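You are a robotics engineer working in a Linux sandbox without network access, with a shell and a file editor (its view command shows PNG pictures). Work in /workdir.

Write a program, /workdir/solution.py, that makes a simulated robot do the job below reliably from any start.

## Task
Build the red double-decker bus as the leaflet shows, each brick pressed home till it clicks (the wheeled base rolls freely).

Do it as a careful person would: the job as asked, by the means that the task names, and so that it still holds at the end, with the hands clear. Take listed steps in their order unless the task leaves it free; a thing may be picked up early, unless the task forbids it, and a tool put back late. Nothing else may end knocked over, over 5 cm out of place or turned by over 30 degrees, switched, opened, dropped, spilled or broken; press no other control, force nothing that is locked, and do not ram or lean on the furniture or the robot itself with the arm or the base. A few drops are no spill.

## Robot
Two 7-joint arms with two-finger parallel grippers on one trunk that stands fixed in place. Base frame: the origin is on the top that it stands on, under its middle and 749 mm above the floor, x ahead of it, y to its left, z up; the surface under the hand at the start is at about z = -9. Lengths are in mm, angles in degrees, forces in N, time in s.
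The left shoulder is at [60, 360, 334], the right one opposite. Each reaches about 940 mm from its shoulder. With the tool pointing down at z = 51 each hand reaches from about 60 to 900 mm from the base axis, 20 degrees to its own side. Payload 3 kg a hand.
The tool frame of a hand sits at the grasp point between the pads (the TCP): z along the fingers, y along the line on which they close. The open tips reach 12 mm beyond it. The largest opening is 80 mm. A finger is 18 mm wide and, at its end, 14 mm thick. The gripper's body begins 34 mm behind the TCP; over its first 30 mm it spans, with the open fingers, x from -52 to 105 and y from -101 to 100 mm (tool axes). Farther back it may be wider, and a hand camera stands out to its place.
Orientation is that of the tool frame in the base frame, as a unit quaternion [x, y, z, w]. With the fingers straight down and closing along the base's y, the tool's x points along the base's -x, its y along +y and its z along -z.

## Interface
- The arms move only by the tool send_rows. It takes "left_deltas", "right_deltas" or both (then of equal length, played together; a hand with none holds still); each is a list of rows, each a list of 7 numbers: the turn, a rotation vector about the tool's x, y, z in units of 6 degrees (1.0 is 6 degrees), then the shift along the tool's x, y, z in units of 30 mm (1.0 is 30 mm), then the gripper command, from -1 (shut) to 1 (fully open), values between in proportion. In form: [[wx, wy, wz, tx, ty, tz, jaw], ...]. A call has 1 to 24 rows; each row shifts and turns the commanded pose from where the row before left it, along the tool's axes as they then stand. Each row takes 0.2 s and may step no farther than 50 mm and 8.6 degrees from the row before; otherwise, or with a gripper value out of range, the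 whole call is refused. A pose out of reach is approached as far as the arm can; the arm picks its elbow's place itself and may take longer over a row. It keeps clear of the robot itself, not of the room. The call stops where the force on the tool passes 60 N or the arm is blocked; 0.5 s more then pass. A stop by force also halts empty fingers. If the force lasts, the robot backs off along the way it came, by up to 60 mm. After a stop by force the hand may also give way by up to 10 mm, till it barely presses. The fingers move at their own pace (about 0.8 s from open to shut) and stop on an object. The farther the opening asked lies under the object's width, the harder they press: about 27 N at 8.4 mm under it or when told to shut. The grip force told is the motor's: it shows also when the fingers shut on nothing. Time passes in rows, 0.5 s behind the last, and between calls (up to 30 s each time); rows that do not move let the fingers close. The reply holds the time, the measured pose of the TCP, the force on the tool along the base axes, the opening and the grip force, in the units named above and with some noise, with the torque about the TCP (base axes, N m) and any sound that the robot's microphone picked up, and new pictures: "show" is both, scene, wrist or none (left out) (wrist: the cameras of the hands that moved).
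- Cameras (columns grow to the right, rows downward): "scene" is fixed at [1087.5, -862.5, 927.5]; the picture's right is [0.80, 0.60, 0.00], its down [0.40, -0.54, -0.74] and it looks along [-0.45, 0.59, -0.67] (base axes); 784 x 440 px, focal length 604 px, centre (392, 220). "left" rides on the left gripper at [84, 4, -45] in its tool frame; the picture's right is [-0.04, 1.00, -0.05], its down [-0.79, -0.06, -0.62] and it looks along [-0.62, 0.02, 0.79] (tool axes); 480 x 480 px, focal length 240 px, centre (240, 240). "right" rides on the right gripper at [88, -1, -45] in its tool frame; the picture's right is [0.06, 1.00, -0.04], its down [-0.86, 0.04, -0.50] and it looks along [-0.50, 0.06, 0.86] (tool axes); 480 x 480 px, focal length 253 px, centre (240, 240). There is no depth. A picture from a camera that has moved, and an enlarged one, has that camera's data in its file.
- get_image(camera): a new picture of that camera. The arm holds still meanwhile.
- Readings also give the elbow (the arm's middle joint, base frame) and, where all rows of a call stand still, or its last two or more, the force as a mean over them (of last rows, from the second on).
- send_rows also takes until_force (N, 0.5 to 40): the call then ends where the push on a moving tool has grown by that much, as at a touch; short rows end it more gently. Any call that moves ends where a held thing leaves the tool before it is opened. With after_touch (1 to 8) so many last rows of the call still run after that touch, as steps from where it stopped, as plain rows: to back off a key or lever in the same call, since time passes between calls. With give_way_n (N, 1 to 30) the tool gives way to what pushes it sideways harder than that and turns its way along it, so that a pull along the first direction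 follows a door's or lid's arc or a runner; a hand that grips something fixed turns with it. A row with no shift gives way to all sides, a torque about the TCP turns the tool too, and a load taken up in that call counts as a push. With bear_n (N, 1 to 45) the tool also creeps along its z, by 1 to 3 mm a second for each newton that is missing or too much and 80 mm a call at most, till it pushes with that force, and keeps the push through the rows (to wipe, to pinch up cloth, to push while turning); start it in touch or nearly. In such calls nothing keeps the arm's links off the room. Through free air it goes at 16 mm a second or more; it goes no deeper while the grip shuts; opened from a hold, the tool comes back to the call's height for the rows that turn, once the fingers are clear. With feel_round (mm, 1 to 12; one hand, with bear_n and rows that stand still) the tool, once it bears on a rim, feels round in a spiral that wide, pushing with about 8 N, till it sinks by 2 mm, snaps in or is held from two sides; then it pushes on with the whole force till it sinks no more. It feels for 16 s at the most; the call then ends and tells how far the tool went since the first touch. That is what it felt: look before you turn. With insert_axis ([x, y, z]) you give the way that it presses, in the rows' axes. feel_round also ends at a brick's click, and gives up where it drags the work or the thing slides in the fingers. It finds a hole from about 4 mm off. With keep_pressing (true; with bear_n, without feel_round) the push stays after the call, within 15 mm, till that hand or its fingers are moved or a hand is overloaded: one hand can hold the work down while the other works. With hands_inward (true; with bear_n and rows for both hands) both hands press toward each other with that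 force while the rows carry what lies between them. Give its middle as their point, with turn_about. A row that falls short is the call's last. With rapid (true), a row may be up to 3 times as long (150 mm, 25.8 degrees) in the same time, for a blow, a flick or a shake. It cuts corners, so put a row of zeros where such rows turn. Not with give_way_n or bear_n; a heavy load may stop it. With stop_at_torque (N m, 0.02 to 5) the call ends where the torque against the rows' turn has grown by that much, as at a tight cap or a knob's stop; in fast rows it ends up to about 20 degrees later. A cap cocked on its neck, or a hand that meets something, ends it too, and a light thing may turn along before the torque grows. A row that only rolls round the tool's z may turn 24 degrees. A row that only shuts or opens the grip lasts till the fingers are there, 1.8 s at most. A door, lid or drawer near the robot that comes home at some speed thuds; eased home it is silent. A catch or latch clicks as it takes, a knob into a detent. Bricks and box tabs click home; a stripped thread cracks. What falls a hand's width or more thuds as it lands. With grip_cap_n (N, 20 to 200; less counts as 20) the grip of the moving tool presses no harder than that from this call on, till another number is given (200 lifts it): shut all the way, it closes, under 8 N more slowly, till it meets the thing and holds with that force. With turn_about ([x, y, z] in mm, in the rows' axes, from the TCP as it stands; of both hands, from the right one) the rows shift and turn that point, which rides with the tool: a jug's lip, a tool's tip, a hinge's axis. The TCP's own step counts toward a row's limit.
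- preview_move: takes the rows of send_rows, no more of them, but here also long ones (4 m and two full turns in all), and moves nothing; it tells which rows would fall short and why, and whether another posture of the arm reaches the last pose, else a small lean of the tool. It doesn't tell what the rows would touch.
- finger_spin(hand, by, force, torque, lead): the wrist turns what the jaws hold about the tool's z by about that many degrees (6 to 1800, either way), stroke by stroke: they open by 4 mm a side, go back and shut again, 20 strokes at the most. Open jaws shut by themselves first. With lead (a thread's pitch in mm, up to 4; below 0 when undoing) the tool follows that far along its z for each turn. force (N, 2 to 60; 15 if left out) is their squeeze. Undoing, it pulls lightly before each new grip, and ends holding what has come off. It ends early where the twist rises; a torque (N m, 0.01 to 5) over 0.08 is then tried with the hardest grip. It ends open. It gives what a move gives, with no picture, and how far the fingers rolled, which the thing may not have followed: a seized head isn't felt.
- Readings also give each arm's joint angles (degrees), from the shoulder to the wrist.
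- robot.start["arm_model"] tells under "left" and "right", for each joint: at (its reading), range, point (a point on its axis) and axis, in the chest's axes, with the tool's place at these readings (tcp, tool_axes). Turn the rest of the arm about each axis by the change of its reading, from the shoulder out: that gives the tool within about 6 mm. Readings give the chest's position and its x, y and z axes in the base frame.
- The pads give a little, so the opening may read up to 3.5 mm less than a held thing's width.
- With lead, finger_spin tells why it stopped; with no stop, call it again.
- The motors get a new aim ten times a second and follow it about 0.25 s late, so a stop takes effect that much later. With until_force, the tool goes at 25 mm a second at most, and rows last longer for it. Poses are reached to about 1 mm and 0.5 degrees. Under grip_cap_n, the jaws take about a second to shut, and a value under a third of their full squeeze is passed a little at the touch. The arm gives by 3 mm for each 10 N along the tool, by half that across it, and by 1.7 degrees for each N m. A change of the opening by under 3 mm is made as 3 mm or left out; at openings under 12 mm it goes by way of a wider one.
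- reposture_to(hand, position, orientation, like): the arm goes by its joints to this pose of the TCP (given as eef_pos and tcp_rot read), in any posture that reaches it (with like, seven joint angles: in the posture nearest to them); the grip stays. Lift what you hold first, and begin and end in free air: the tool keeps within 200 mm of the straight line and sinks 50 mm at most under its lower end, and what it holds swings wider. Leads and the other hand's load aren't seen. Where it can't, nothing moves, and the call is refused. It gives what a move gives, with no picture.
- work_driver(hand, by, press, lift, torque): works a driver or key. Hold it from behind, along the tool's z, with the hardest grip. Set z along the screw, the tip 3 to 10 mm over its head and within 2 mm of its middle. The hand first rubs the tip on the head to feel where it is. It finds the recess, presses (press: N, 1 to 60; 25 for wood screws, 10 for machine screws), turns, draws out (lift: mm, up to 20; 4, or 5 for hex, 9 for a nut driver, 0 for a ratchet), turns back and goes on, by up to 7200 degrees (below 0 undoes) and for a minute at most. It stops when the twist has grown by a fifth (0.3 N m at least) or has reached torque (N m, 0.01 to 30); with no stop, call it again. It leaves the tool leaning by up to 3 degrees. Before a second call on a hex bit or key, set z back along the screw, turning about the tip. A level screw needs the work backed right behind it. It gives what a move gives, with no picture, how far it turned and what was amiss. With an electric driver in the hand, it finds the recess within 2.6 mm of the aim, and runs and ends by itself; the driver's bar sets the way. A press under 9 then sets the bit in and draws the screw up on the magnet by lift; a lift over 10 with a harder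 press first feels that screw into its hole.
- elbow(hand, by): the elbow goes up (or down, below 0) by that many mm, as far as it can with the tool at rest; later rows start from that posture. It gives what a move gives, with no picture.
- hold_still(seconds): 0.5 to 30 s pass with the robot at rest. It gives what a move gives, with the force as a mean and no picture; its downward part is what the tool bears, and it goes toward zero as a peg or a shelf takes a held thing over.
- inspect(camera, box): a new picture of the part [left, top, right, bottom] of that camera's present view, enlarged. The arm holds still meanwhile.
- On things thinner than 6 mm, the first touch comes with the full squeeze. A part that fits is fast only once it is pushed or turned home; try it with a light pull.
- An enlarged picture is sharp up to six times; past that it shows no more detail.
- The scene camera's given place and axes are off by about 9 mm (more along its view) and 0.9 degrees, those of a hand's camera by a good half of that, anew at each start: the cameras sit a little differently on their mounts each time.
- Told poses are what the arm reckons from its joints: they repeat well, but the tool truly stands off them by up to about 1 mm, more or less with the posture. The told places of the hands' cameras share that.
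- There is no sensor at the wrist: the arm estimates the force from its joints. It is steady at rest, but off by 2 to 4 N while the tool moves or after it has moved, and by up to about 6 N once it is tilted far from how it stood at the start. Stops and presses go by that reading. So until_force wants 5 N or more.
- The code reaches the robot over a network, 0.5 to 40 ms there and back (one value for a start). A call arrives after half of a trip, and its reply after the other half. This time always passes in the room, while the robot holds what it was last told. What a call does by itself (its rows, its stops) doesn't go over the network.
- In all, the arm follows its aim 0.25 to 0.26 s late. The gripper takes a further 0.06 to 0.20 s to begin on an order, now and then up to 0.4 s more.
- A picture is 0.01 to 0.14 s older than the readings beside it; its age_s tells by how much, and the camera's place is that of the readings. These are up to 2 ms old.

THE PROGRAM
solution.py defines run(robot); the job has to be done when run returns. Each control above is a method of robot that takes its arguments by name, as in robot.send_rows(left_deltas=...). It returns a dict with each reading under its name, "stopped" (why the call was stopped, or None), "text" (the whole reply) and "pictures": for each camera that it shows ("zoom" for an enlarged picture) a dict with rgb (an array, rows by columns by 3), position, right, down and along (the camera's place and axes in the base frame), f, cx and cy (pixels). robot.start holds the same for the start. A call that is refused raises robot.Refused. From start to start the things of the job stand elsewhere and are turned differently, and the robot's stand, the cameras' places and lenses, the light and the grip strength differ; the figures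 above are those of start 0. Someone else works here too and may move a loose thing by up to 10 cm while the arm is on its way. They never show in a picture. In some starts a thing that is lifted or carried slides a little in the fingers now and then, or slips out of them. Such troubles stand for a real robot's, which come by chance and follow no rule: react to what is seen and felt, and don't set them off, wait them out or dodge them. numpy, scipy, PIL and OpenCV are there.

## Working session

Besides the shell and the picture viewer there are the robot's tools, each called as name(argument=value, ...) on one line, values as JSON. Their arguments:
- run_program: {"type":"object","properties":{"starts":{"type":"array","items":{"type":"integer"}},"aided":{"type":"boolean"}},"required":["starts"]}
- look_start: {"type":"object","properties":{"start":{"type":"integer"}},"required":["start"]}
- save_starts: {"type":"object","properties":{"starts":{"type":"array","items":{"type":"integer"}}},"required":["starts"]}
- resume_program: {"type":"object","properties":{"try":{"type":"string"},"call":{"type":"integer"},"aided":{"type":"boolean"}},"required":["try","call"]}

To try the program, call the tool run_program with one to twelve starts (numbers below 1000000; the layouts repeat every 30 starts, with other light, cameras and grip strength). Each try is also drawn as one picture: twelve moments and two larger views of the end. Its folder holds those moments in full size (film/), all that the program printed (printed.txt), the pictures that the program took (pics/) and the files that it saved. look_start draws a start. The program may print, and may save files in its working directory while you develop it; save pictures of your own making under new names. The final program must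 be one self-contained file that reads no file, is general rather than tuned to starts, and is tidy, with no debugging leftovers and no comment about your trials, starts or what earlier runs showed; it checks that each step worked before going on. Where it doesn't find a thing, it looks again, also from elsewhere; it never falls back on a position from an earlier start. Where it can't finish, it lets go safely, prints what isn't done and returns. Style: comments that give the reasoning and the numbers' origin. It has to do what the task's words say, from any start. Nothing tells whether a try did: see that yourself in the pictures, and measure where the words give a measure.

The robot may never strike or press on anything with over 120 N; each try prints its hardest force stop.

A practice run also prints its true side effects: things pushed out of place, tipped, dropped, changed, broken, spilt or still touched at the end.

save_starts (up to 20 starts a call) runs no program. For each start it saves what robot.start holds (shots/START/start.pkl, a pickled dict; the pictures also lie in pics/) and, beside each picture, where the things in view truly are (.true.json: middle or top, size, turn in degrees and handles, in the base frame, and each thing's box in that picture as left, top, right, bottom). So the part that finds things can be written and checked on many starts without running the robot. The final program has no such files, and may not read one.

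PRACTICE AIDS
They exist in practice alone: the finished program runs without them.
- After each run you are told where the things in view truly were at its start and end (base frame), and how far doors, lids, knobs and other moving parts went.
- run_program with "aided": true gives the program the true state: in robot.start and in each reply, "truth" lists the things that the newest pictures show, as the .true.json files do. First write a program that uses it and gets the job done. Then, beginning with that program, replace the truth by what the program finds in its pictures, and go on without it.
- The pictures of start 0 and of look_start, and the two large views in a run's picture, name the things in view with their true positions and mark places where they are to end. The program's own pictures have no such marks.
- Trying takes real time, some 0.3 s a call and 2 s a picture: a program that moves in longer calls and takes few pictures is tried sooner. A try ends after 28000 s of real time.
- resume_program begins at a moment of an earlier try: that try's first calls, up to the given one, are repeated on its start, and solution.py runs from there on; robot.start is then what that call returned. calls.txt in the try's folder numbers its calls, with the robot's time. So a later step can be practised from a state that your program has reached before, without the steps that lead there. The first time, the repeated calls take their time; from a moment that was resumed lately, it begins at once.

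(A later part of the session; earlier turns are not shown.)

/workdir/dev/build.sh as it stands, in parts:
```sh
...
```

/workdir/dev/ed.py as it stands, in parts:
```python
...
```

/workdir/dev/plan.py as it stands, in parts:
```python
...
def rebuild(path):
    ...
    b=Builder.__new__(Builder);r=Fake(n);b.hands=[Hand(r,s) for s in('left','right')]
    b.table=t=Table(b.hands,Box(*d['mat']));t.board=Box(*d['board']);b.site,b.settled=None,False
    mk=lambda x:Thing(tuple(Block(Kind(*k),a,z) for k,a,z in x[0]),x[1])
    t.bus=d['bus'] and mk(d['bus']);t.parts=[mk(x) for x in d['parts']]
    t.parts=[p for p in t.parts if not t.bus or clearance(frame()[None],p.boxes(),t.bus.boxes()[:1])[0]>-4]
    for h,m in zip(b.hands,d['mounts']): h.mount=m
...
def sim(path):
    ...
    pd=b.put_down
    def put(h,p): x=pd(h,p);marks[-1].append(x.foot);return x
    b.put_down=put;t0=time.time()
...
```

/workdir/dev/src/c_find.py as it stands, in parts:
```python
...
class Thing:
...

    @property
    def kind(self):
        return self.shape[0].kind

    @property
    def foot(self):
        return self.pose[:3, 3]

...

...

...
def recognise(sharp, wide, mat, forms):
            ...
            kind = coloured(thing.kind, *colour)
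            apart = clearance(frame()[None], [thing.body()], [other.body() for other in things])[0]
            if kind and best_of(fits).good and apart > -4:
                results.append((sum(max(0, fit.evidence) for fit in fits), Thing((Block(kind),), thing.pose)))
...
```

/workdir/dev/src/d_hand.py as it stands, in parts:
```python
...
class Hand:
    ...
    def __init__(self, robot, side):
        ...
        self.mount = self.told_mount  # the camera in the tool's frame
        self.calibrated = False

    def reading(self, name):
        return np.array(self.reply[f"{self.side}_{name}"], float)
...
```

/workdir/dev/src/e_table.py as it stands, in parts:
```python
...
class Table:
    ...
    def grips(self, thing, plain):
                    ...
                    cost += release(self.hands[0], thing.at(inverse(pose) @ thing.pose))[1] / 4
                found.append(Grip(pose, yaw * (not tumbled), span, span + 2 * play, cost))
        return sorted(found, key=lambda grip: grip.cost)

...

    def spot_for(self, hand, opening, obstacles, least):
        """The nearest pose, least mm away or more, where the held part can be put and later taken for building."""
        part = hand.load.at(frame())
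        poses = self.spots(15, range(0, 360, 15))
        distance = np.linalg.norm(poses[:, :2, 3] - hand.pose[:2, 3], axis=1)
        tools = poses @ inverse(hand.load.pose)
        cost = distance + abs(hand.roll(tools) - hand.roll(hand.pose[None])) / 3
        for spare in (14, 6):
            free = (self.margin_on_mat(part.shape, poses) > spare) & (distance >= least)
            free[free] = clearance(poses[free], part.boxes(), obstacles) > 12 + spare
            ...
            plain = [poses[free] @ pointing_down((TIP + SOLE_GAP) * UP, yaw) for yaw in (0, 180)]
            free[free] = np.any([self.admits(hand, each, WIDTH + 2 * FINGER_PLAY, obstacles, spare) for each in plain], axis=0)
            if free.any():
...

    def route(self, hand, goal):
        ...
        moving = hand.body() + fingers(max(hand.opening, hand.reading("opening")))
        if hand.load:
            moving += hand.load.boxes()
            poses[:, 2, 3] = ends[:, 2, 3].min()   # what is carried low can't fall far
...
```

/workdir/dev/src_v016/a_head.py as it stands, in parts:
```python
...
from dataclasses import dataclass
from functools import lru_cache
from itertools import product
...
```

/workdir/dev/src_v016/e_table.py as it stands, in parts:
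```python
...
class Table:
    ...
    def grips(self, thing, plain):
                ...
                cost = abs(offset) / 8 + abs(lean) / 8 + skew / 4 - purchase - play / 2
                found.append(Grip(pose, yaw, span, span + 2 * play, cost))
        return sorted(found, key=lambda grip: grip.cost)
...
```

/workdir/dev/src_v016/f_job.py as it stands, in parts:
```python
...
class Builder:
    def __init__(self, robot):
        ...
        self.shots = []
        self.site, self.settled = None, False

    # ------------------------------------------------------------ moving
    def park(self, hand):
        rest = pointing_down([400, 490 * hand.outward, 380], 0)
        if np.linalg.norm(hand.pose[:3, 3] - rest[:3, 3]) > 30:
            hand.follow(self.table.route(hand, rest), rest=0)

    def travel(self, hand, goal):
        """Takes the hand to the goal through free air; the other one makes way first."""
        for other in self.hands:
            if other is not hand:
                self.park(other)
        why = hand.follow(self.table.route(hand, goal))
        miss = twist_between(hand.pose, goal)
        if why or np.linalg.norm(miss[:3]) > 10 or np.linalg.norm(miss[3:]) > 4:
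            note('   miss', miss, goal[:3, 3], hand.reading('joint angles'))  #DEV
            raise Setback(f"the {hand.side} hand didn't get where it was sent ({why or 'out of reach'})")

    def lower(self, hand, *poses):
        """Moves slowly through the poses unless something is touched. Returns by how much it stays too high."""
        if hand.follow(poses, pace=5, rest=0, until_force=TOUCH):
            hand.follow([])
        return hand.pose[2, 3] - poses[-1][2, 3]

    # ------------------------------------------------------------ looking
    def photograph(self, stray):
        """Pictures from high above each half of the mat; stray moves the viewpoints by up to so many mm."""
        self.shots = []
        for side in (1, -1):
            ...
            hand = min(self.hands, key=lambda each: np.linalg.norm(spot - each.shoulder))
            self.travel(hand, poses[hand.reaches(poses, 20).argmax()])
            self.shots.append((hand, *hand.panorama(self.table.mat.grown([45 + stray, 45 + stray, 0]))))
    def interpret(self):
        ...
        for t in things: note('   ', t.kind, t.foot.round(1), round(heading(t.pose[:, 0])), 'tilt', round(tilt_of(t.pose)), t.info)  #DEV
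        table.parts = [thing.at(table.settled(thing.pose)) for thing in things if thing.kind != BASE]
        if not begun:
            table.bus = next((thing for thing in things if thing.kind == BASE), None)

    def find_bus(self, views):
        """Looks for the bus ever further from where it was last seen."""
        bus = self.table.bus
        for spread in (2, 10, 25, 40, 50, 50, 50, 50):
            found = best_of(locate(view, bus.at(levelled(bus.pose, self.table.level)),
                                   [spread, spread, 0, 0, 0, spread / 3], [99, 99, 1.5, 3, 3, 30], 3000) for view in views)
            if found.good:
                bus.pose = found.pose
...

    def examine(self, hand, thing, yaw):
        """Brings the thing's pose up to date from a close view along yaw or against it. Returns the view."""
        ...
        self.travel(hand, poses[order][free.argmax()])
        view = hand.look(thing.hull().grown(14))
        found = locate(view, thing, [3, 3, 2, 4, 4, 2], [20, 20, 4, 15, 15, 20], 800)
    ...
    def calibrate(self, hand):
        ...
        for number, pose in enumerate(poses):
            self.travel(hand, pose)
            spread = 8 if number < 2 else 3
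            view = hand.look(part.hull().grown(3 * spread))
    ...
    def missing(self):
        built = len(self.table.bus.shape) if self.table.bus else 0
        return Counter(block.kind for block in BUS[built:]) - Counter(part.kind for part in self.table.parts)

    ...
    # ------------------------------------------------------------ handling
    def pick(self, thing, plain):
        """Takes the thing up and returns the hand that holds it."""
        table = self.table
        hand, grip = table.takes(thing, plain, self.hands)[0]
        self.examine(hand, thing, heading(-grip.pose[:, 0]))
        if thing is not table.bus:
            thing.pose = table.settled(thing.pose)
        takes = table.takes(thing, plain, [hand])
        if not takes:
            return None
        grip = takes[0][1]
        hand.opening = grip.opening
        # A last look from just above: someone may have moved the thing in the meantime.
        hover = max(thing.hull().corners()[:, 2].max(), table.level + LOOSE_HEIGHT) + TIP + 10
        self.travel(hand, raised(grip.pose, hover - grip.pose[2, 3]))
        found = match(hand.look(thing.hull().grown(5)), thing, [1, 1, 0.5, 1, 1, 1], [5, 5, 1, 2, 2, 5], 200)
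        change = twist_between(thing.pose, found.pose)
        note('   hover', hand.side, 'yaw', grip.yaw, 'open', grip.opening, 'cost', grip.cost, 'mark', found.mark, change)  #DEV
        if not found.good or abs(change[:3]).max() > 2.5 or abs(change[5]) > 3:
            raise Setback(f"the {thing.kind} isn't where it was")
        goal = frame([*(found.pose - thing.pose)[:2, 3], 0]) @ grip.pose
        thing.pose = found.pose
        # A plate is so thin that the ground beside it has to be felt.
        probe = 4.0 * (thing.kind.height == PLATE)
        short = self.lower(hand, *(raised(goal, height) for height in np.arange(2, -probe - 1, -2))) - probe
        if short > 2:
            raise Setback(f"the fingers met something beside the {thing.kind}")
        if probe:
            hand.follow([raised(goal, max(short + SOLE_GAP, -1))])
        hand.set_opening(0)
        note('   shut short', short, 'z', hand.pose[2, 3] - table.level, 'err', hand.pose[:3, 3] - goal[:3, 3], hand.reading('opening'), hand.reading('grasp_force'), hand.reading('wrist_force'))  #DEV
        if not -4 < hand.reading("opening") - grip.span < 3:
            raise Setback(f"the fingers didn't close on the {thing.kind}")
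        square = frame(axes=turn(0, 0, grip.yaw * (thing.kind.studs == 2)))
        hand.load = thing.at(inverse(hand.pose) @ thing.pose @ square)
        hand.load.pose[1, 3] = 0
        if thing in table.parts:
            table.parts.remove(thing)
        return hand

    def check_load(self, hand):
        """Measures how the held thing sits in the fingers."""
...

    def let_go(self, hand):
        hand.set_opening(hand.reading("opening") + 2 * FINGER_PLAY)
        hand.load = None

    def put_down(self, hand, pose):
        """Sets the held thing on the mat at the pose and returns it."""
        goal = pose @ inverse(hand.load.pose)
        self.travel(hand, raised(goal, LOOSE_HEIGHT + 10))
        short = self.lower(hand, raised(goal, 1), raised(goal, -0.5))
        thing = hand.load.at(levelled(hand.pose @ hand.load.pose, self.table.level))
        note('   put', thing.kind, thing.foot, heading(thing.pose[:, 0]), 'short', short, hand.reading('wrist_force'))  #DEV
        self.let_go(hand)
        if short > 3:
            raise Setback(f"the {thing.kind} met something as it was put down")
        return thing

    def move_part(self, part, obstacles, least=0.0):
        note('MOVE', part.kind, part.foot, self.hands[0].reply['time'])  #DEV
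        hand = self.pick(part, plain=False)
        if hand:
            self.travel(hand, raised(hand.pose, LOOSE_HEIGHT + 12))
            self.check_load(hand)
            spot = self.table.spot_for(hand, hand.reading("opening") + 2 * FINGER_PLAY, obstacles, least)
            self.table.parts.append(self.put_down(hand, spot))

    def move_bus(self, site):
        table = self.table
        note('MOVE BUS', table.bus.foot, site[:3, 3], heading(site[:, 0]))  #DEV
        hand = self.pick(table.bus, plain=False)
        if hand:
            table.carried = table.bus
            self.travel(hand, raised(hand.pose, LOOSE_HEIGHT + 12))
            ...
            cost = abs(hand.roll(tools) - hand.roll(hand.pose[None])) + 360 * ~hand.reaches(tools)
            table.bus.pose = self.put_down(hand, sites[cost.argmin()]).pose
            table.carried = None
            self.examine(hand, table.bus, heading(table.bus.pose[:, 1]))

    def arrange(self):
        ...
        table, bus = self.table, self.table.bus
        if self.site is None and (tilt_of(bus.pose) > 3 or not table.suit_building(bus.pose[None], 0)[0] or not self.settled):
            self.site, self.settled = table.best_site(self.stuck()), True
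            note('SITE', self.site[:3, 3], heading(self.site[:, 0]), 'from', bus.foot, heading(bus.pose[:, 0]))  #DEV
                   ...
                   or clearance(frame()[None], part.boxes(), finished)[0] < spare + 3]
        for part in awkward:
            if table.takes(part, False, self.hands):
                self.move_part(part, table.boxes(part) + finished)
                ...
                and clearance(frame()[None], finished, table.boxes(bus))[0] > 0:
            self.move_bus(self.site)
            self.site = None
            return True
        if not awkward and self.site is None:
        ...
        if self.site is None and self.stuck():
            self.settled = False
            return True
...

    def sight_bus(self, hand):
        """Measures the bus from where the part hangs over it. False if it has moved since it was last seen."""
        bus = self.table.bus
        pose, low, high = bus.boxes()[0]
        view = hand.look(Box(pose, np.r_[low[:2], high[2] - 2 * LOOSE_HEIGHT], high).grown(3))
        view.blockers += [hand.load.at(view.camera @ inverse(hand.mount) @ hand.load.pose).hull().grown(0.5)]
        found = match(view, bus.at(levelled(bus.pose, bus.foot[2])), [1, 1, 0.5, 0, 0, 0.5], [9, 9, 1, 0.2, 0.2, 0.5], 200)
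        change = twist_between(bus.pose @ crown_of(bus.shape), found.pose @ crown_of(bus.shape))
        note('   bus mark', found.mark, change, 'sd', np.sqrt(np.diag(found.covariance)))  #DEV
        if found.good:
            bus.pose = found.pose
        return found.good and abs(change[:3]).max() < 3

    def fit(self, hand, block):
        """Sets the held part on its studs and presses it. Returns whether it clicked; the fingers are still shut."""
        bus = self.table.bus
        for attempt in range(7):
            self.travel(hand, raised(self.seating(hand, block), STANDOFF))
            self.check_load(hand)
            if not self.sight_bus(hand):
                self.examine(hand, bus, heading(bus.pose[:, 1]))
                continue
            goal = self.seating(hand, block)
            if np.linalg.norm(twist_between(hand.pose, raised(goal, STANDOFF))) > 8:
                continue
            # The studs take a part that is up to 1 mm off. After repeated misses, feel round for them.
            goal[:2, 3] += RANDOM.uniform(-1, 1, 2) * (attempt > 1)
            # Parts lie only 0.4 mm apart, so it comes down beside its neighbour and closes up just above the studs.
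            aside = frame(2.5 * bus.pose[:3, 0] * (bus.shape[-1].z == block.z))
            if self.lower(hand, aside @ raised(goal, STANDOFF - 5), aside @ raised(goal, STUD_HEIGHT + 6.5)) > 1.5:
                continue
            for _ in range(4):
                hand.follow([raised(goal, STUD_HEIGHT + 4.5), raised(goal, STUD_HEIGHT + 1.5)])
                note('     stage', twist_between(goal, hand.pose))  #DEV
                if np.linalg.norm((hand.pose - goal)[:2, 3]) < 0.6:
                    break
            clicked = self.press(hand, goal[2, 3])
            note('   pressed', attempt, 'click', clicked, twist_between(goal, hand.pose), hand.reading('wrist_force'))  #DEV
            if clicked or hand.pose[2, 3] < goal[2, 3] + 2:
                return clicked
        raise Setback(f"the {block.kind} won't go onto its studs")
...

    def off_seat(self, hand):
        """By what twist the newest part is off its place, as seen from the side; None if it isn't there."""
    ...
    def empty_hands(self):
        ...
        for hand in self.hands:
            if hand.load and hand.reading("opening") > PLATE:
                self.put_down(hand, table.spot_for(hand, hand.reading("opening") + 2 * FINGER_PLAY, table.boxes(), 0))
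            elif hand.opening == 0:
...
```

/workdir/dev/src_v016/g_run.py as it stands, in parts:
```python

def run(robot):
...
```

```bash
cd /workdir/dev && python - <<'E'
from ed import edit
edit('e_table','Grip(pose, yaw * (not tumbled), span','Grip(pose, yaw, span')
edit('d_hand','''        self.calibrated = False
''','''        self.calibrated = False
        self.bus_level = None         # the height at which this hand last saw the bus stand
''')
edit('f_job',
'''        self.site, self.settled = None, False
''','''        self.sited = False   # whether a place for building has been chosen
        self.site = None     # that place, while the bus has yet to be brought there
''',
('    def park(self','    def lower('),'''    def park(self, hand):
        """Takes the hand aside, out of the other one's way and out of its pictures."""
        rest = pointing_down([400, 490 * hand.outward, 380], 0)
        if np.linalg.norm(hand.pose[:3, 3] - rest[:3, 3]) > 30:
            self.travel(hand, rest, alone=True)

    def travel(self, hand, goal, alone=False):
        """Takes the hand to the goal through free air; the other one makes way first."""
        if not alone:
            self.park(next(other for other in self.hands if other is not hand))
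        why = hand.follow(self.table.route(hand, goal))
        miss = twist_between(hand.pose, goal)
        if why or np.linalg.norm(miss[:3]) > 10 or np.linalg.norm(miss[3:]) > 4:
            note('   miss', miss, goal[:3, 3], hand.reading('joint angles'))  #DEV
            raise Setback(f"the {hand.side} hand didn't get where it was sent ({why or 'out of reach'})")

    def go_and_look(self, hand, goal):
        """Takes the empty hand to a viewpoint well above everything, with the arm in its upright posture."""
        if abs(hand.reading("joint angles")[2]) > 90:
            # An arm that is wound this far only unwinds calmly where its upper arm stands vertical.
            self.travel(hand, pointing_down(hand.shoulder + [560, 0, 20], 0))
            hand.straighten()
        self.travel(hand, goal)
        hand.straighten()

''',
'self.travel(hand, poses[hand.reaches(poses, 20).argmax()])','self.go_and_look(hand, poses[hand.reaches(poses, 20).argmax()])',
'[thing.at(table.settled(thing.pose)) for thing in things if thing.kind != BASE]','''[thing for thing in things if thing.kind != BASE]
        for part in table.parts:
            if table.bed_of(part) is not None:
                part.pose = levelled(part.pose, table.bed_of(part))''',
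('    def examine(self','        view = hand.look(thing.hull().grown(14))'),'''    def come_above(self, hand, point, yaw):
        """Brings the point into close view, along yaw or against it where there is room for that."""
        away = unit((point - hand.shoulder) * [1, 1, 0])
        poses = np.array([pointing_down(point + height * UP, yaw + aside)
                          for height in (80, 130) for aside in (0, 180, -90, 90)]
                         + [pointing_down(point + 130 * UP + shift * away, heading(away), 20) for shift in (80, -120)])
        order = np.argsort(np.arange(len(poses)) // 2 * 360 + abs(hand.roll(poses) - hand.roll(hand.pose[None])))
        free = self.table.admits(hand, poses[order], FULL_OPENING, [box.grown(15) for box in self.table.boxes()], 5)
        if not free.any():
            raise Setback(f"the {hand.side} hand has no room for a close look")
        self.go_and_look(hand, poses[order][free.argmax()])

    def examine(self, hand, thing, yaw):
        """Brings the thing's pose up to date from a close view, and returns that view."""
        self.come_above(hand, thing.summit(), yaw)
''',
'''            self.travel(hand, pose)
            spread''','''            self.go_and_look(hand, pose)
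            spread''',
('    def pick(self','    def check_load('),'''    def pick(self, thing, plain):
        """Takes the thing up and returns the hand that holds it; None if a close look shows that there is no room."""
        table = self.table
        hand, grip = table.takes(thing, plain, self.hands)[0]
        self.examine(hand, thing, heading(-grip.pose[:, 0]))
        if table.bed_of(thing) is not None:
            pose = levelled(thing.pose, thing.foot[2])
            table.shift_heights(thing.foot[2] - table.bed_of(thing))
            thing.pose = pose
        takes = table.takes(thing, plain, [hand])
        if not takes:
            return None
        grip = takes[0][1]
        hand.opening = grip.opening
        # A last look from just above: someone may have moved the thing in the meantime.
        hover = max(thing.summit()[2], table.level + LOOSE_HEIGHT) + TIP + 10
        self.travel(hand, raised(grip.pose, hover - grip.pose[2, 3]))
        found = match(hand.look(thing.hull().grown(5)), thing, [1, 1, 0.5, 1, 1, 1], [5, 5, 1, 2, 2, 5], 200)
        change = twist_between(thing.pose, found.pose)
        note('   hover', hand.side, 'yaw', grip.yaw, 'lean', 180 - tilt_of(grip.pose), 'open', grip.opening, 'cost', grip.cost, 'mark', found.mark, change)  #DEV
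        if not found.good or abs(change[:3]).max() > 3 or abs(change[3:]).max() > 4:
            raise Setback(f"the {thing.kind} isn't where it was")
        goal = frame([*(found.pose - thing.pose)[:2, 3], 0]) @ grip.pose
        thing.pose = found.pose
        # A plate is so thin that the ground beside it has to be felt.
        probe = 4.0 * (thing.kind.height == PLATE and tilt_of(thing.pose) < 45)
        short = self.lower(hand, *(raised(goal, height) for height in np.arange(2, -probe - 1, -2))) - probe
        if short > 2:
            raise Setback(f"the fingers met something beside the {thing.kind}")
        if probe:
            hand.follow([raised(goal, max(short + SOLE_GAP, -1))])
        hand.set_opening(0)
        note('   shut short', short, 'z', hand.pose[2, 3] - table.level, 'err', hand.pose[:3, 3] - goal[:3, 3], hand.reading('opening'), hand.reading('grasp_force'), hand.reading('wrist_force'), hand.reply['time'])  #DEV
        if not -4 < hand.reading("opening") - grip.span < 3:
            raise Setback(f"the fingers didn't close on the {thing.kind}")
        # The pads have squared the thing up and centred it between them.
        pose = inverse(hand.pose) @ thing.pose
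        if thing.kind.studs == 2 and abs(pose[1, 0]) > 0.5:
            pose = twisted(pose, [0, 0, 0, 0, 0, 90])
        across = pose[:3, :3] @ np.round(pose[1, :3])
        hand.load = thing.at(frame(axes=turn(*np.degrees(np.cross(across, [0, 1, 0])))) @ pose)
        hand.load.pose[1, 3] = 0
        if thing in table.parts:
            table.parts.remove(thing)
        return hand

''',
('    def let_go(self','    def move_bus('),'''    def let_go(self, hand):
        hand.load = None
        hand.set_opening(hand.reading("opening") + 2 * FINGER_PLAY)

    def put_down(self, hand, pose):
        """Sets the held thing on the mat at the pose. Returns it, or None if it had to be left to topple there."""
        tipped = release(hand, hand.load)[0]
        goal = pose @ tipped @ inverse(hand.load.pose)
        self.travel(hand, raised(goal, LOOSE_HEIGHT + 10))
        short = self.lower(hand, raised(goal, 1), raised(goal, -0.5))
        thing = hand.load.at(levelled(hand.pose @ hand.load.pose, self.table.level))
        note('   put', thing.kind, thing.foot, heading(thing.pose[:, 0]), 'tipped', tilt_of(tipped), 'lean', 180 - tilt_of(goal), 'short', short, hand.reading('wrist_force'), hand.reading('joint angles'))  #DEV
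        self.let_go(hand)
        if short > 4:
            raise Setback(f"the {thing.kind} met something as it was put down")
        return thing if tilt_of(tipped) < 15 else None

    def move_part(self, part, obstacles):
        """Lays the part flat at a place where it can be taken for building in spite of the obstacles."""
        note('MOVE', part.kind, part.foot, max(h.reply['time'] for h in self.hands))  #DEV
        hand = self.pick(part, plain=False)
        if hand:
            self.travel(hand, raised(hand.pose, STANDOFF))
            self.check_load(hand)
            part = self.put_down(hand, self.table.spot_for(hand, obstacles))
            if part:
                self.table.parts.append(part)
            else:
                self.survey()

''',
'''            self.travel(hand, raised(hand.pose, LOOSE_HEIGHT + 12))
            self.check_load(hand)
            sites''','''            self.travel(hand, raised(hand.pose, STANDOFF))
            self.check_load(hand)
            sites''',
'''            table.bus.pose = self.put_down(hand, sites[cost.argmin()]).pose
            table.carried = None
''','''            self.put_down(hand, sites[cost.argmin()])
            table.bus.pose, table.carried, self.site = sites[cost.argmin()], None, None
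''',
'''            self.move_bus(self.site)
            self.site = None
''','''            self.move_bus(self.site)
''',
'or not self.settled)','or not self.sited)','self.site, self.settled = table.best','self.site, self.sited = table.best',
'self.settled = False','self.sited = False',
'''        for part in awkward:
''','''        for part in sorted(awkward, key=lambda part: -part.summit()[2] * (table.bed_of(part) is None)):
''',
('    def sight_bus(self','    def off_seat('),'''    def sight_bus(self, hand):
        """Measures the bus from where the part hangs over it. False if it has moved since it was last seen."""
        bus = self.table.bus
        pose, low, high = bus.body()
        view = hand.look(Box(pose, np.r_[low[:2], high[2] - 2 * LOOSE_HEIGHT], high).grown(3))
        view.blockers += [hand.load.at(view.camera @ inverse(hand.mount) @ hand.load.pose).hull().grown(0.5)]
        level, doubt = (bus.foot[2], 2) if hand.bus_level is None else (hand.bus_level, 0.6)
        found = match(view, bus.at(levelled(bus.pose, level)), [1, 1, 0.5, 0, 0, 0.5], [9, 9, doubt, 0.2, 0.2, 0.5], 200)
        change = twist_between(bus.pose @ crown_of(bus.shape), found.pose @ crown_of(bus.shape))
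        note('   bus mark', found.mark, change, 'sd', np.sqrt(np.diag(found.covariance)), hand.reading('joint angles').round())  #DEV
        if not found.good or abs(change[:3]).max() > 4:
            return False
        bus.pose, hand.bus_level = found.pose, found.pose[2, 3]
        return True

    def line_up(self, hand, block):
        """Holds the part above its place, and returns the tool pose that seats it as measured from there."""
        bus = self.table.bus
        for _ in range(4):
            self.travel(hand, raised(self.seating(hand, block), STANDOFF))
            self.check_load(hand)
            if not self.sight_bus(hand):
                self.examine(hand, bus, heading(bus.pose[:, 1]))
                continue
            goal = self.seating(hand, block)
            if np.linalg.norm(twist_between(hand.pose, raised(goal, STANDOFF))) < 8:
                return goal
        raise Setback(f"the {block.kind} can't be lined up with the bus")

    def fit(self, hand, block):
        """Sets the held part on its studs and presses it. Returns whether it clicked; the fingers are still shut."""
        bus = self.table.bus
        # The studs take a part that is up to 1 mm off. After two misses, feel round for them.
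        for x, y in ((0, 0), (0, 0), (0.8, 0), (-0.8, 0), (0, 0.8), (0, -0.8)):
            goal = frame(bus.pose[:3, :2] @ [x, y]) @ self.line_up(hand, block)
            # Parts lie only 0.4 mm apart, so it comes down beside its neighbour and closes up just above the studs.
            aside = frame(2.5 * bus.pose[:3, 0] * (bus.shape[-1].z == block.z))
            if self.lower(hand, aside @ raised(goal, STANDOFF - 5), aside @ raised(goal, STUD_HEIGHT + 5)) > 1.5:
                continue
            # The arm lands 0.5 mm off at random. Once the part is in line, it sinks 1.2 mm over the studs' bevels.
            for _ in range(5):
                hand.follow([raised(goal, STUD_HEIGHT + 3.5)])
                hand.follow([raised(goal, STUD_HEIGHT - 2.2)], pace=3)
                note('     tap', twist_between(goal, hand.pose), hand.reading('wrist_force'))  #DEV
                if hand.pose[2, 3] < goal[2, 3] + STUD_HEIGHT - 0.7:
                    break
            clicked = self.press(hand, goal[2, 3])
            note('   pressed', x, y, 'click', clicked, twist_between(goal, hand.pose), hand.reading('wrist_force'))  #DEV
            if clicked or hand.pose[2, 3] < goal[2, 3] + 2:
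                return clicked
        raise Setback(f"the {block.kind} won't go onto its studs")

    def add(self, block):
        """Builds one part into the bus."""
        table, bus = self.table, self.table.bus
        part = min((part for part in table.parts if part.kind == block.kind),
                   key=lambda part: -inset(bus.hull(), part.foot))
        note('ADD', len(bus.shape), part.kind, part.foot, max(h.reply['time'] for h in self.hands), 'cpu', time.process_time())  #DEV
        hand = self.pick(part, plain=True)
        if hand:
            clicked = self.fit(hand, block)
            self.let_go(hand)
            self.secure(hand, block, clicked)

    def secure(self, hand, block, clicked):
        """Checks by eye that the part in the block's place is home, and presses it again if it isn't."""
        bus = self.table.bus
        bus.shape += (block,)
        try:
            for attempt in range(3):
                off = self.off_seat(hand)
                note('   CHECK', clicked, off)  #DEV
                if off is None or np.linalg.norm(off[:2]) > 4:
                    break
                # A part that is flush after two full presses is home even if its click went unheard.
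                if off[2] < 2 and (clicked or attempt == 2):
                    clicked = True
                    break
                clicked |= self.press_with_fingertips(hand, off[2])
        finally:
            if not clicked:
                bus.shape = bus.shape[:-1]
        if not clicked:
            raise Setback(f"the {block.kind} didn't click home")

''',
'''            if hand.load and hand.reading("opening") > PLATE:
                self.put_down(hand, table.spot_for(hand, hand.reading("opening") + 2 * FINGER_PLAY, table.boxes(), 0))''','''            if hand.load:
                self.put_down(hand, table.bus.pose if table.carried else table.spot_for(hand, table.boxes()))''')
edit('e_table','''    def spot_for(self, hand, opening, obstacles, least):
        """The nearest pose, least mm away or more, where the held part can be put and later taken for building."""
        part = hand.load.at(frame())''','''    def spot_for(self, hand, obstacles):
        """The nearest pose in which the held part can be put down and later be taken for building."""
        part, opening = hand.load.at(frame()), hand.reading("opening") + 2 * FINGER_PLAY''',
'tools = poses @ inverse(hand.load.pose)','tools = poses @ release(hand, hand.load)[0] @ inverse(hand.load.pose)',
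'free = (self.margin_on_mat(part.shape, poses) > spare) & (distance >= least)','free = self.margin_on_mat(part.shape, poses) > spare',
'''[self.admits(hand, each, WIDTH + 2 * FINGER_PLAY, obstacles, spare) for each in plain], axis=0)''','''[self.admits(taker, each, WIDTH + 2 * FINGER_PLAY, obstacles, spare)
                                 for taker, each in product(self.hands, plain)], axis=0)''')
E
./build.sh; cat dv.py; ls ../runs/*/survey*.pkl | tr '\n' ' '; python plan.py ../runs/016*/survey1.pkl ../runs/015*/survey1.pkl 2>&1 | cut -c1-330
```

```text
1625 solution.py
import glob,time
from data import *
for _f in sorted(glob.glob('/workdir/dev/src/*.py')): exec(compile(open(_f).read(),_f,'exec'))
def mkview(p,bl=()):
    A=np.c_[p['right'],p['down'],p['along']];A=Rotation.from_matrix(A).as_matrix()
    return View(p['rgb'],frame(p['position'],A),p['f'],(p['cx'],p['cy']),bl)
def kind_of(t):
    n=t['name']
    if 'base' in n: return BASE
    c=n.replace('light ','').split()[0]
    return Kind(c,int(round(t['size'][0]/16)),PLATE if 'plate' in n else BRICK)
def pose_of(t): return frame([*t['centre'][:2],t['centre'][2]-t['size'][2]/2],turn(0,0,t['yaw']))
def overlay(view,items,sc=1,gam=1):
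    im=cv2.resize(view.rgb,None,fx=sc,fy=sc,interpolation=cv2.INTER_CUBIC)
    if gam!=1: im=(255*(im/255)**gam).astype(np.uint8)
    for shape,pose in items:
        e=visible_edges(view,shape,pose)
        px=np.round((view.project(place(pose,e.points))+.5)*sc-.5).astype(int)
        px=px[(px[:,0]<im.shape[1])&(px[:,1]<im.shape[0])]
        im[px[:,1],px[:,0]]=(0,255,0)
    return im
rng=np.random.default_rng(0)
def calview(s,d,CAL=pickle.load(open('/workdir/dev/cal.pkl','rb'))):
    v=mkview(d['pic']);v.camera=v.camera@CAL[s,d['hand']];return v
def matz(D): return np.median([t['foot_top_z'][0] for d in D for t in d['truth'] or []])
def mosaic(s,D):
    w=[d for d in D if d['tag']=='wide'][1];v=calview(s,w)
    big=cv2.resize(v.rgb,None,fx=4,fy=4,interpolation=cv2.INTER_CUBIC)
    for k,d in enumerate([d for d in D if d['tag']=='tile']): big[k//4*480:k//4*480+480,k%4*480:k%4*480+480]=d['pic']['rgb']
    return View(big,v.camera,d['pic']['f'],(960,960))
../runs/013_start1/survey1.pkl ../runs/013_start2/survey1.pkl ../runs/013_start29/survey1.pkl ../runs/014_start1/survey1.pkl ../runs/014_start1/survey2.pkl ../runs/014_start1/survey3.pkl ../runs/014_start1/survey4.pkl ../runs/014_start1/survey5.pkl ../runs/014_start1/survey6.pkl ../runs/014_start1/survey7.pkl ../runs/014_start29/survey1.pkl ../runs/014_start29/survey2.pkl ../runs/014_start29/survey3.pkl ../runs/014_start29/survey4.pkl ../runs/014_start29/survey5.pkl ../runs/014_start29/survey6.pkl ../runs/014_start29/survey7.pkl ../runs/015_start1/survey1.pkl ../runs/015_start1/survey2.pkl ../runs/015_start1/survey3.pkl ../runs/015_start29/survey1.pkl ../runs/015_start29/survey2.pkl ../runs/015_start29/survey3.pkl ../runs/016_start0/survey1.pkl ../runs/016_start0/survey2.pkl ../runs/016_start0/survey3.pkl ../runs/016_start11/survey1.pkl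 ../runs/016_start11/survey2.pkl ../runs/016_start11/survey3.pkl ../runs/016_start13/survey1.pkl ../runs/016_start13/survey2.pkl ../runs/016_start2/survey1.pkl ../runs/016_start2/survey2.pkl ../runs/016_start2/survey3.pkl ../runs/016_start3/survey1.pkl ../runs/016_start3/survey2.pkl ../runs/016_start3/survey3.pkl ../runs/016_start3/survey4.pkl ../runs/016_start3/survey5.pkl ../runs/016_start5/survey1.pkl ../runs/016_start5/survey2.pkl Traceback (most recent call last):
  File "/workdir/dev/plan.py", line 43, in <module>
    for p in sys.argv[1:]: ims+=sim(p)
                                ~~~^^^
  File "/workdir/dev/plan.py", line 37, in sim
    if not b.arrange(): break
           ~~~~~~~~~^^
  File "/workdir/dev/src/f_job.py", line 295, in arrange
    if self.site is None and (tilt_of(bus.pose) > 3 or not table.suit_building(bus.pose[None], 0)[0] or not self.sited):
                                                                                                            ^^^^^^^^^^
AttributeError: 'Builder' object has no attribute 'sited'. Did you mean: 'site'?
```

```bash
cd /workdir/dev && sed -i 's/b.site,b.settled=None,False/b.site,b.sited=None,False/; s/t.bus.boxes()\[:1\]/[t.bus.body()]/' plan.py && sed -i 's/    def put(h,p): x=pd(h,p);marks\[-1\].append(x.foot);return x/    def put(h,p): l=h.load;x=pd(h,p) or l.at(p);marks[-1].append(x.foot);return x/' plan.py && python plan.py ../runs/016*/survey1.pkl ../runs/015*/survey1.pkl 2>&1 | cut -c1-330
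```

```text
016_start0 4 4.0 0.3 ['red 2x5 plate(t0 y180 c-7.2)', 'red 2x4 brick(t0 y270 c-7.2)', 'red 2x4 brick(t0 y90 c-7.2)', 'black 2x10 base(t1 y0 c-7.1)']
016_start11 5 5.2 0.3 ['red 2x5 plate(t12 y180 c-5.5)', 'red 2x5 plate(t0 y180 c-7.2)', 'blue 2x4 brick(t0 y90 c-7.2)', 'red 2x4 brick(t0 y270 c-7.2)', 'black 2x10 base(t0 y180 c-7.2)']
016_start13 3 3.6 1.2 ['red 2x4 brick(t0 y180 c-7.2)', 'blue 2x4 brick(t68 y180 c6.2)', 'SETBACK there is no free place for the blue 2x4 brick']
016_start2 7 9.1 0.3 ['white 2x4 plate(t12 y0 c-7.2)', 'white 2x3 plate(t18 y270 c-7.2)', 'blue 2x4 brick(t0 y90 c-7.2)', 'red 2x2 brick(t0 y270 c-7.2)', 'blue 2x4 brick(t0 y270 c-7.2)', 'red 2x4 brick(t0 y90 c-7.2)', 'black 2x10 base(t9 y180 c-7.2)']
016_start3 3 3.7 0.2 ['red 2x4 brick(t0 y270 c-7.2)', 'white 2x3 plate(t0 y90 c-7.2)', 'black 2x10 base(t0 y180 c-7.2)']
016_start5 4 5.1 0.3 ['blue 2x4 brick(t22 y270 c-7.2)', 'white 2x3 plate(t0 y270 c-7.2)', 'black 2x2 brick(t0 y180 c-7.2)', 'black 2x10 base(t0 y180 c-7.2)']
015_start1 2 3.6 0.2 ['blue 2x4 brick(t12 y270 c-7.2)', 'black 2x10 base(t0 y180 c-7.2)']
015_start29 4 5.2 0.2 ['white 2x3 plate(t12 y270 c-7.0)', 'blue 2x4 brick(t0 y90 c-7.2)', 'red 2x4 brick(t0 y0 c-7.2)', 'black 2x10 base(t0 y0 c-7.2)']
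```

```bash
cd /workdir/dev && grep -E '^    blue' ../runs/016_start13/log.txt; python - <<'E'
from plan import *
b=rebuild('../runs/016_start13/survey1.pkl')
ims=[]
for p in b.table.parts:
    if tilt_of(p.pose)>30:
        for s in b.views:
            v=s[1].cropped(p.hull().corners(),45)
            ims+= [cv2.resize(v.rgb,(400,400)),cv2.resize(overlay(v,[(p.shape,p.pose)],2),(400,400))]
sheet(ims,4,1)
E
```

```text
    blue 2x4 brick [513.4  47.3   1. ] 25 tilt 0 (array([-0.51, -0.3 ]), [0.88, 0.68], [282, 587])
    blue 2x4 brick [555.4 141.7   1. ] 52 tilt 1 (array([-0.48, -0.3 ]), [0.83, 0.72], [290, 609])
    blue 2x4 brick [ 399.6 -310.2    1.4] 156 tilt 3 (array([-0.57, -0.3 ]), [0.74, 0.86], [180, 337])
    blue 2x4 brick [ 501.4 -287.4    0.8] 137 tilt 0 (array([-0.5, -0.3]), [0.76, 0.81], [387, 623])
    blue 2x4 brick [509.4  43.3   2.6] 25 tilt 0 (array([-0.51, -0.3 ]), [0.9, 0.75], [322, 650])
    blue 2x4 brick [ 496.8 -290.4    2.4] 137 tilt 0 (array([-0.56, -0.3 ]), [0.84, 0.81], [320, 675])
    blue 2x4 brick [551.2 137.5   2.4] 52 tilt 1 (array([-0.49, -0.3 ]), [0.85, 0.77], [452, 658])
    blue 2x4 brick [ 400.  -308.2    2.7] 155 tilt 1 (array([-0.56, -0.3 ]), [0.87, 0.88], [208, 451])
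    blue 2x4 brick [294.4 110.6   2.3] -167 tilt 68 (array([-0.09, -0.08]), [0.32, 0.57], [62])
    blue 2x4 brick [509.4  43.6   2.6] 25 tilt 0 (array([-0.51, -0.31]), [0.9, 0.76], [353, 658])
    blue 2x4 brick [ 400.5 -307.8    2.6] 155 tilt 0 (array([-0.57, -0.3 ]), [0.88, 0.91], [222, 474])
    blue 2x4 brick [ 497.  -290.1    2.4] 137 tilt 0 (array([-0.56, -0.31]), [0.83, 0.81], [488, 671])
    blue 2x4 brick [551.7 137.9   2.3] 51 tilt 1 (array([-0.49, -0.3 ]), [0.83, 0.78], [467, 649])
```

View /workdir/dev/v.png

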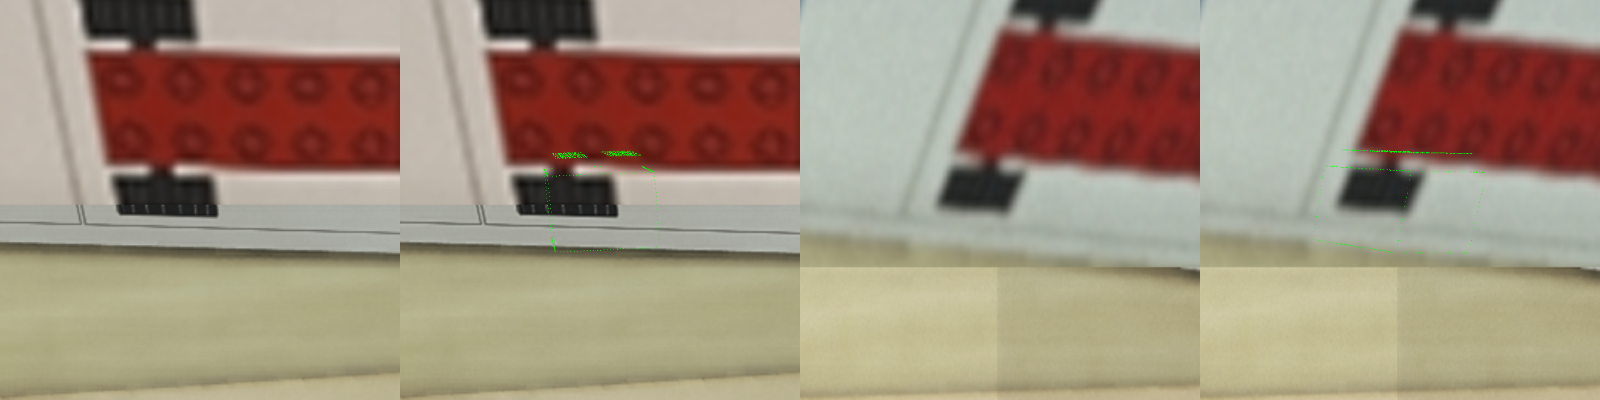

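```bash
cd /workdir/dev && python - <<'E'
from ed import edit
edit('c_find',
'''[other.body() for other in things])[0]
            if kind and best_of(fits).good and apart > -4:''','''[other.body() for other in things] + sharp[0].blockers)[0]
            if kind and best_of(fits).good and apart > -4 and tilt_of(thing.pose) < 35:''')
edit('f_job',
('        table.parts = [thing for thing in things if','    def find_bus('),'''        if not begun:
            table.bus = next((thing for thing in things if thing.kind == BASE), None)
        table.parts = []
        for thing in things:
            # The set has no spare parts, so one too many is a chance likeness.
            if self.missing()[thing.kind]:
                bed = table.bed_of(thing)
                table.parts.append(thing if bed is None else thing.at(levelled(thing.pose, bed)))

''',
'''        built = len(self.table.bus.shape) if self.table.bus else 0
        return Counter(block.kind for block in BUS[built:])''','''        return Counter(block.kind for block in BUS[self.built:])''',
'''    # ------------------------------------------------------------ moving
''','''    @property
    def built(self):
        """How many blocks of the bus are in place, the base included."""
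        return len(self.table.bus.shape) if self.table.bus else 0

    # ------------------------------------------------------------ moving
''')
open('src/g_run.py','w').write('''

def run(robot):
    builder, setbacks = Builder(robot), Counter()
    # After any setback all is found afresh; eight of them without a new part end the attempt.
    while builder.built < len(BUS) and setbacks[builder.built] < 8:
        try:
            builder.empty_hands()
            builder.survey()
            moves = 0
            while builder.built < len(BUS):
                if not builder.arrange():
                    builder.add(BUS[builder.built])
                elif (moves := moves + 1) > 2 * len(BUS):
                    raise Setback("the parts can't be laid out so that each can be taken")
        except (Setback, robot.Refused) as trouble:
            setbacks[builder.built] += 1
            print(f"Setback: {trouble}")
            note('SETBACK', builder.built, trouble)  #DEV
            if 'not to be seen:' in str(trouble): break  #DEV
    for step in (builder.empty_hands, *(partial(builder.park, hand) for hand in builder.hands)):
        try:
            step()
        except (Setback, robot.Refused) as trouble:
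            print(f"Setback: {trouble}")
    if builder.built < len(BUS):
        print("Not done. Still to be built in:", ", ".join(str(block.kind) for block in BUS[builder.built:]))
    else:
        print("The bus is built.")
''')
edit('a_head','from functools import lru_cache','from functools import lru_cache, partial')
E
./build.sh
```

```text
1641 solution.py
```

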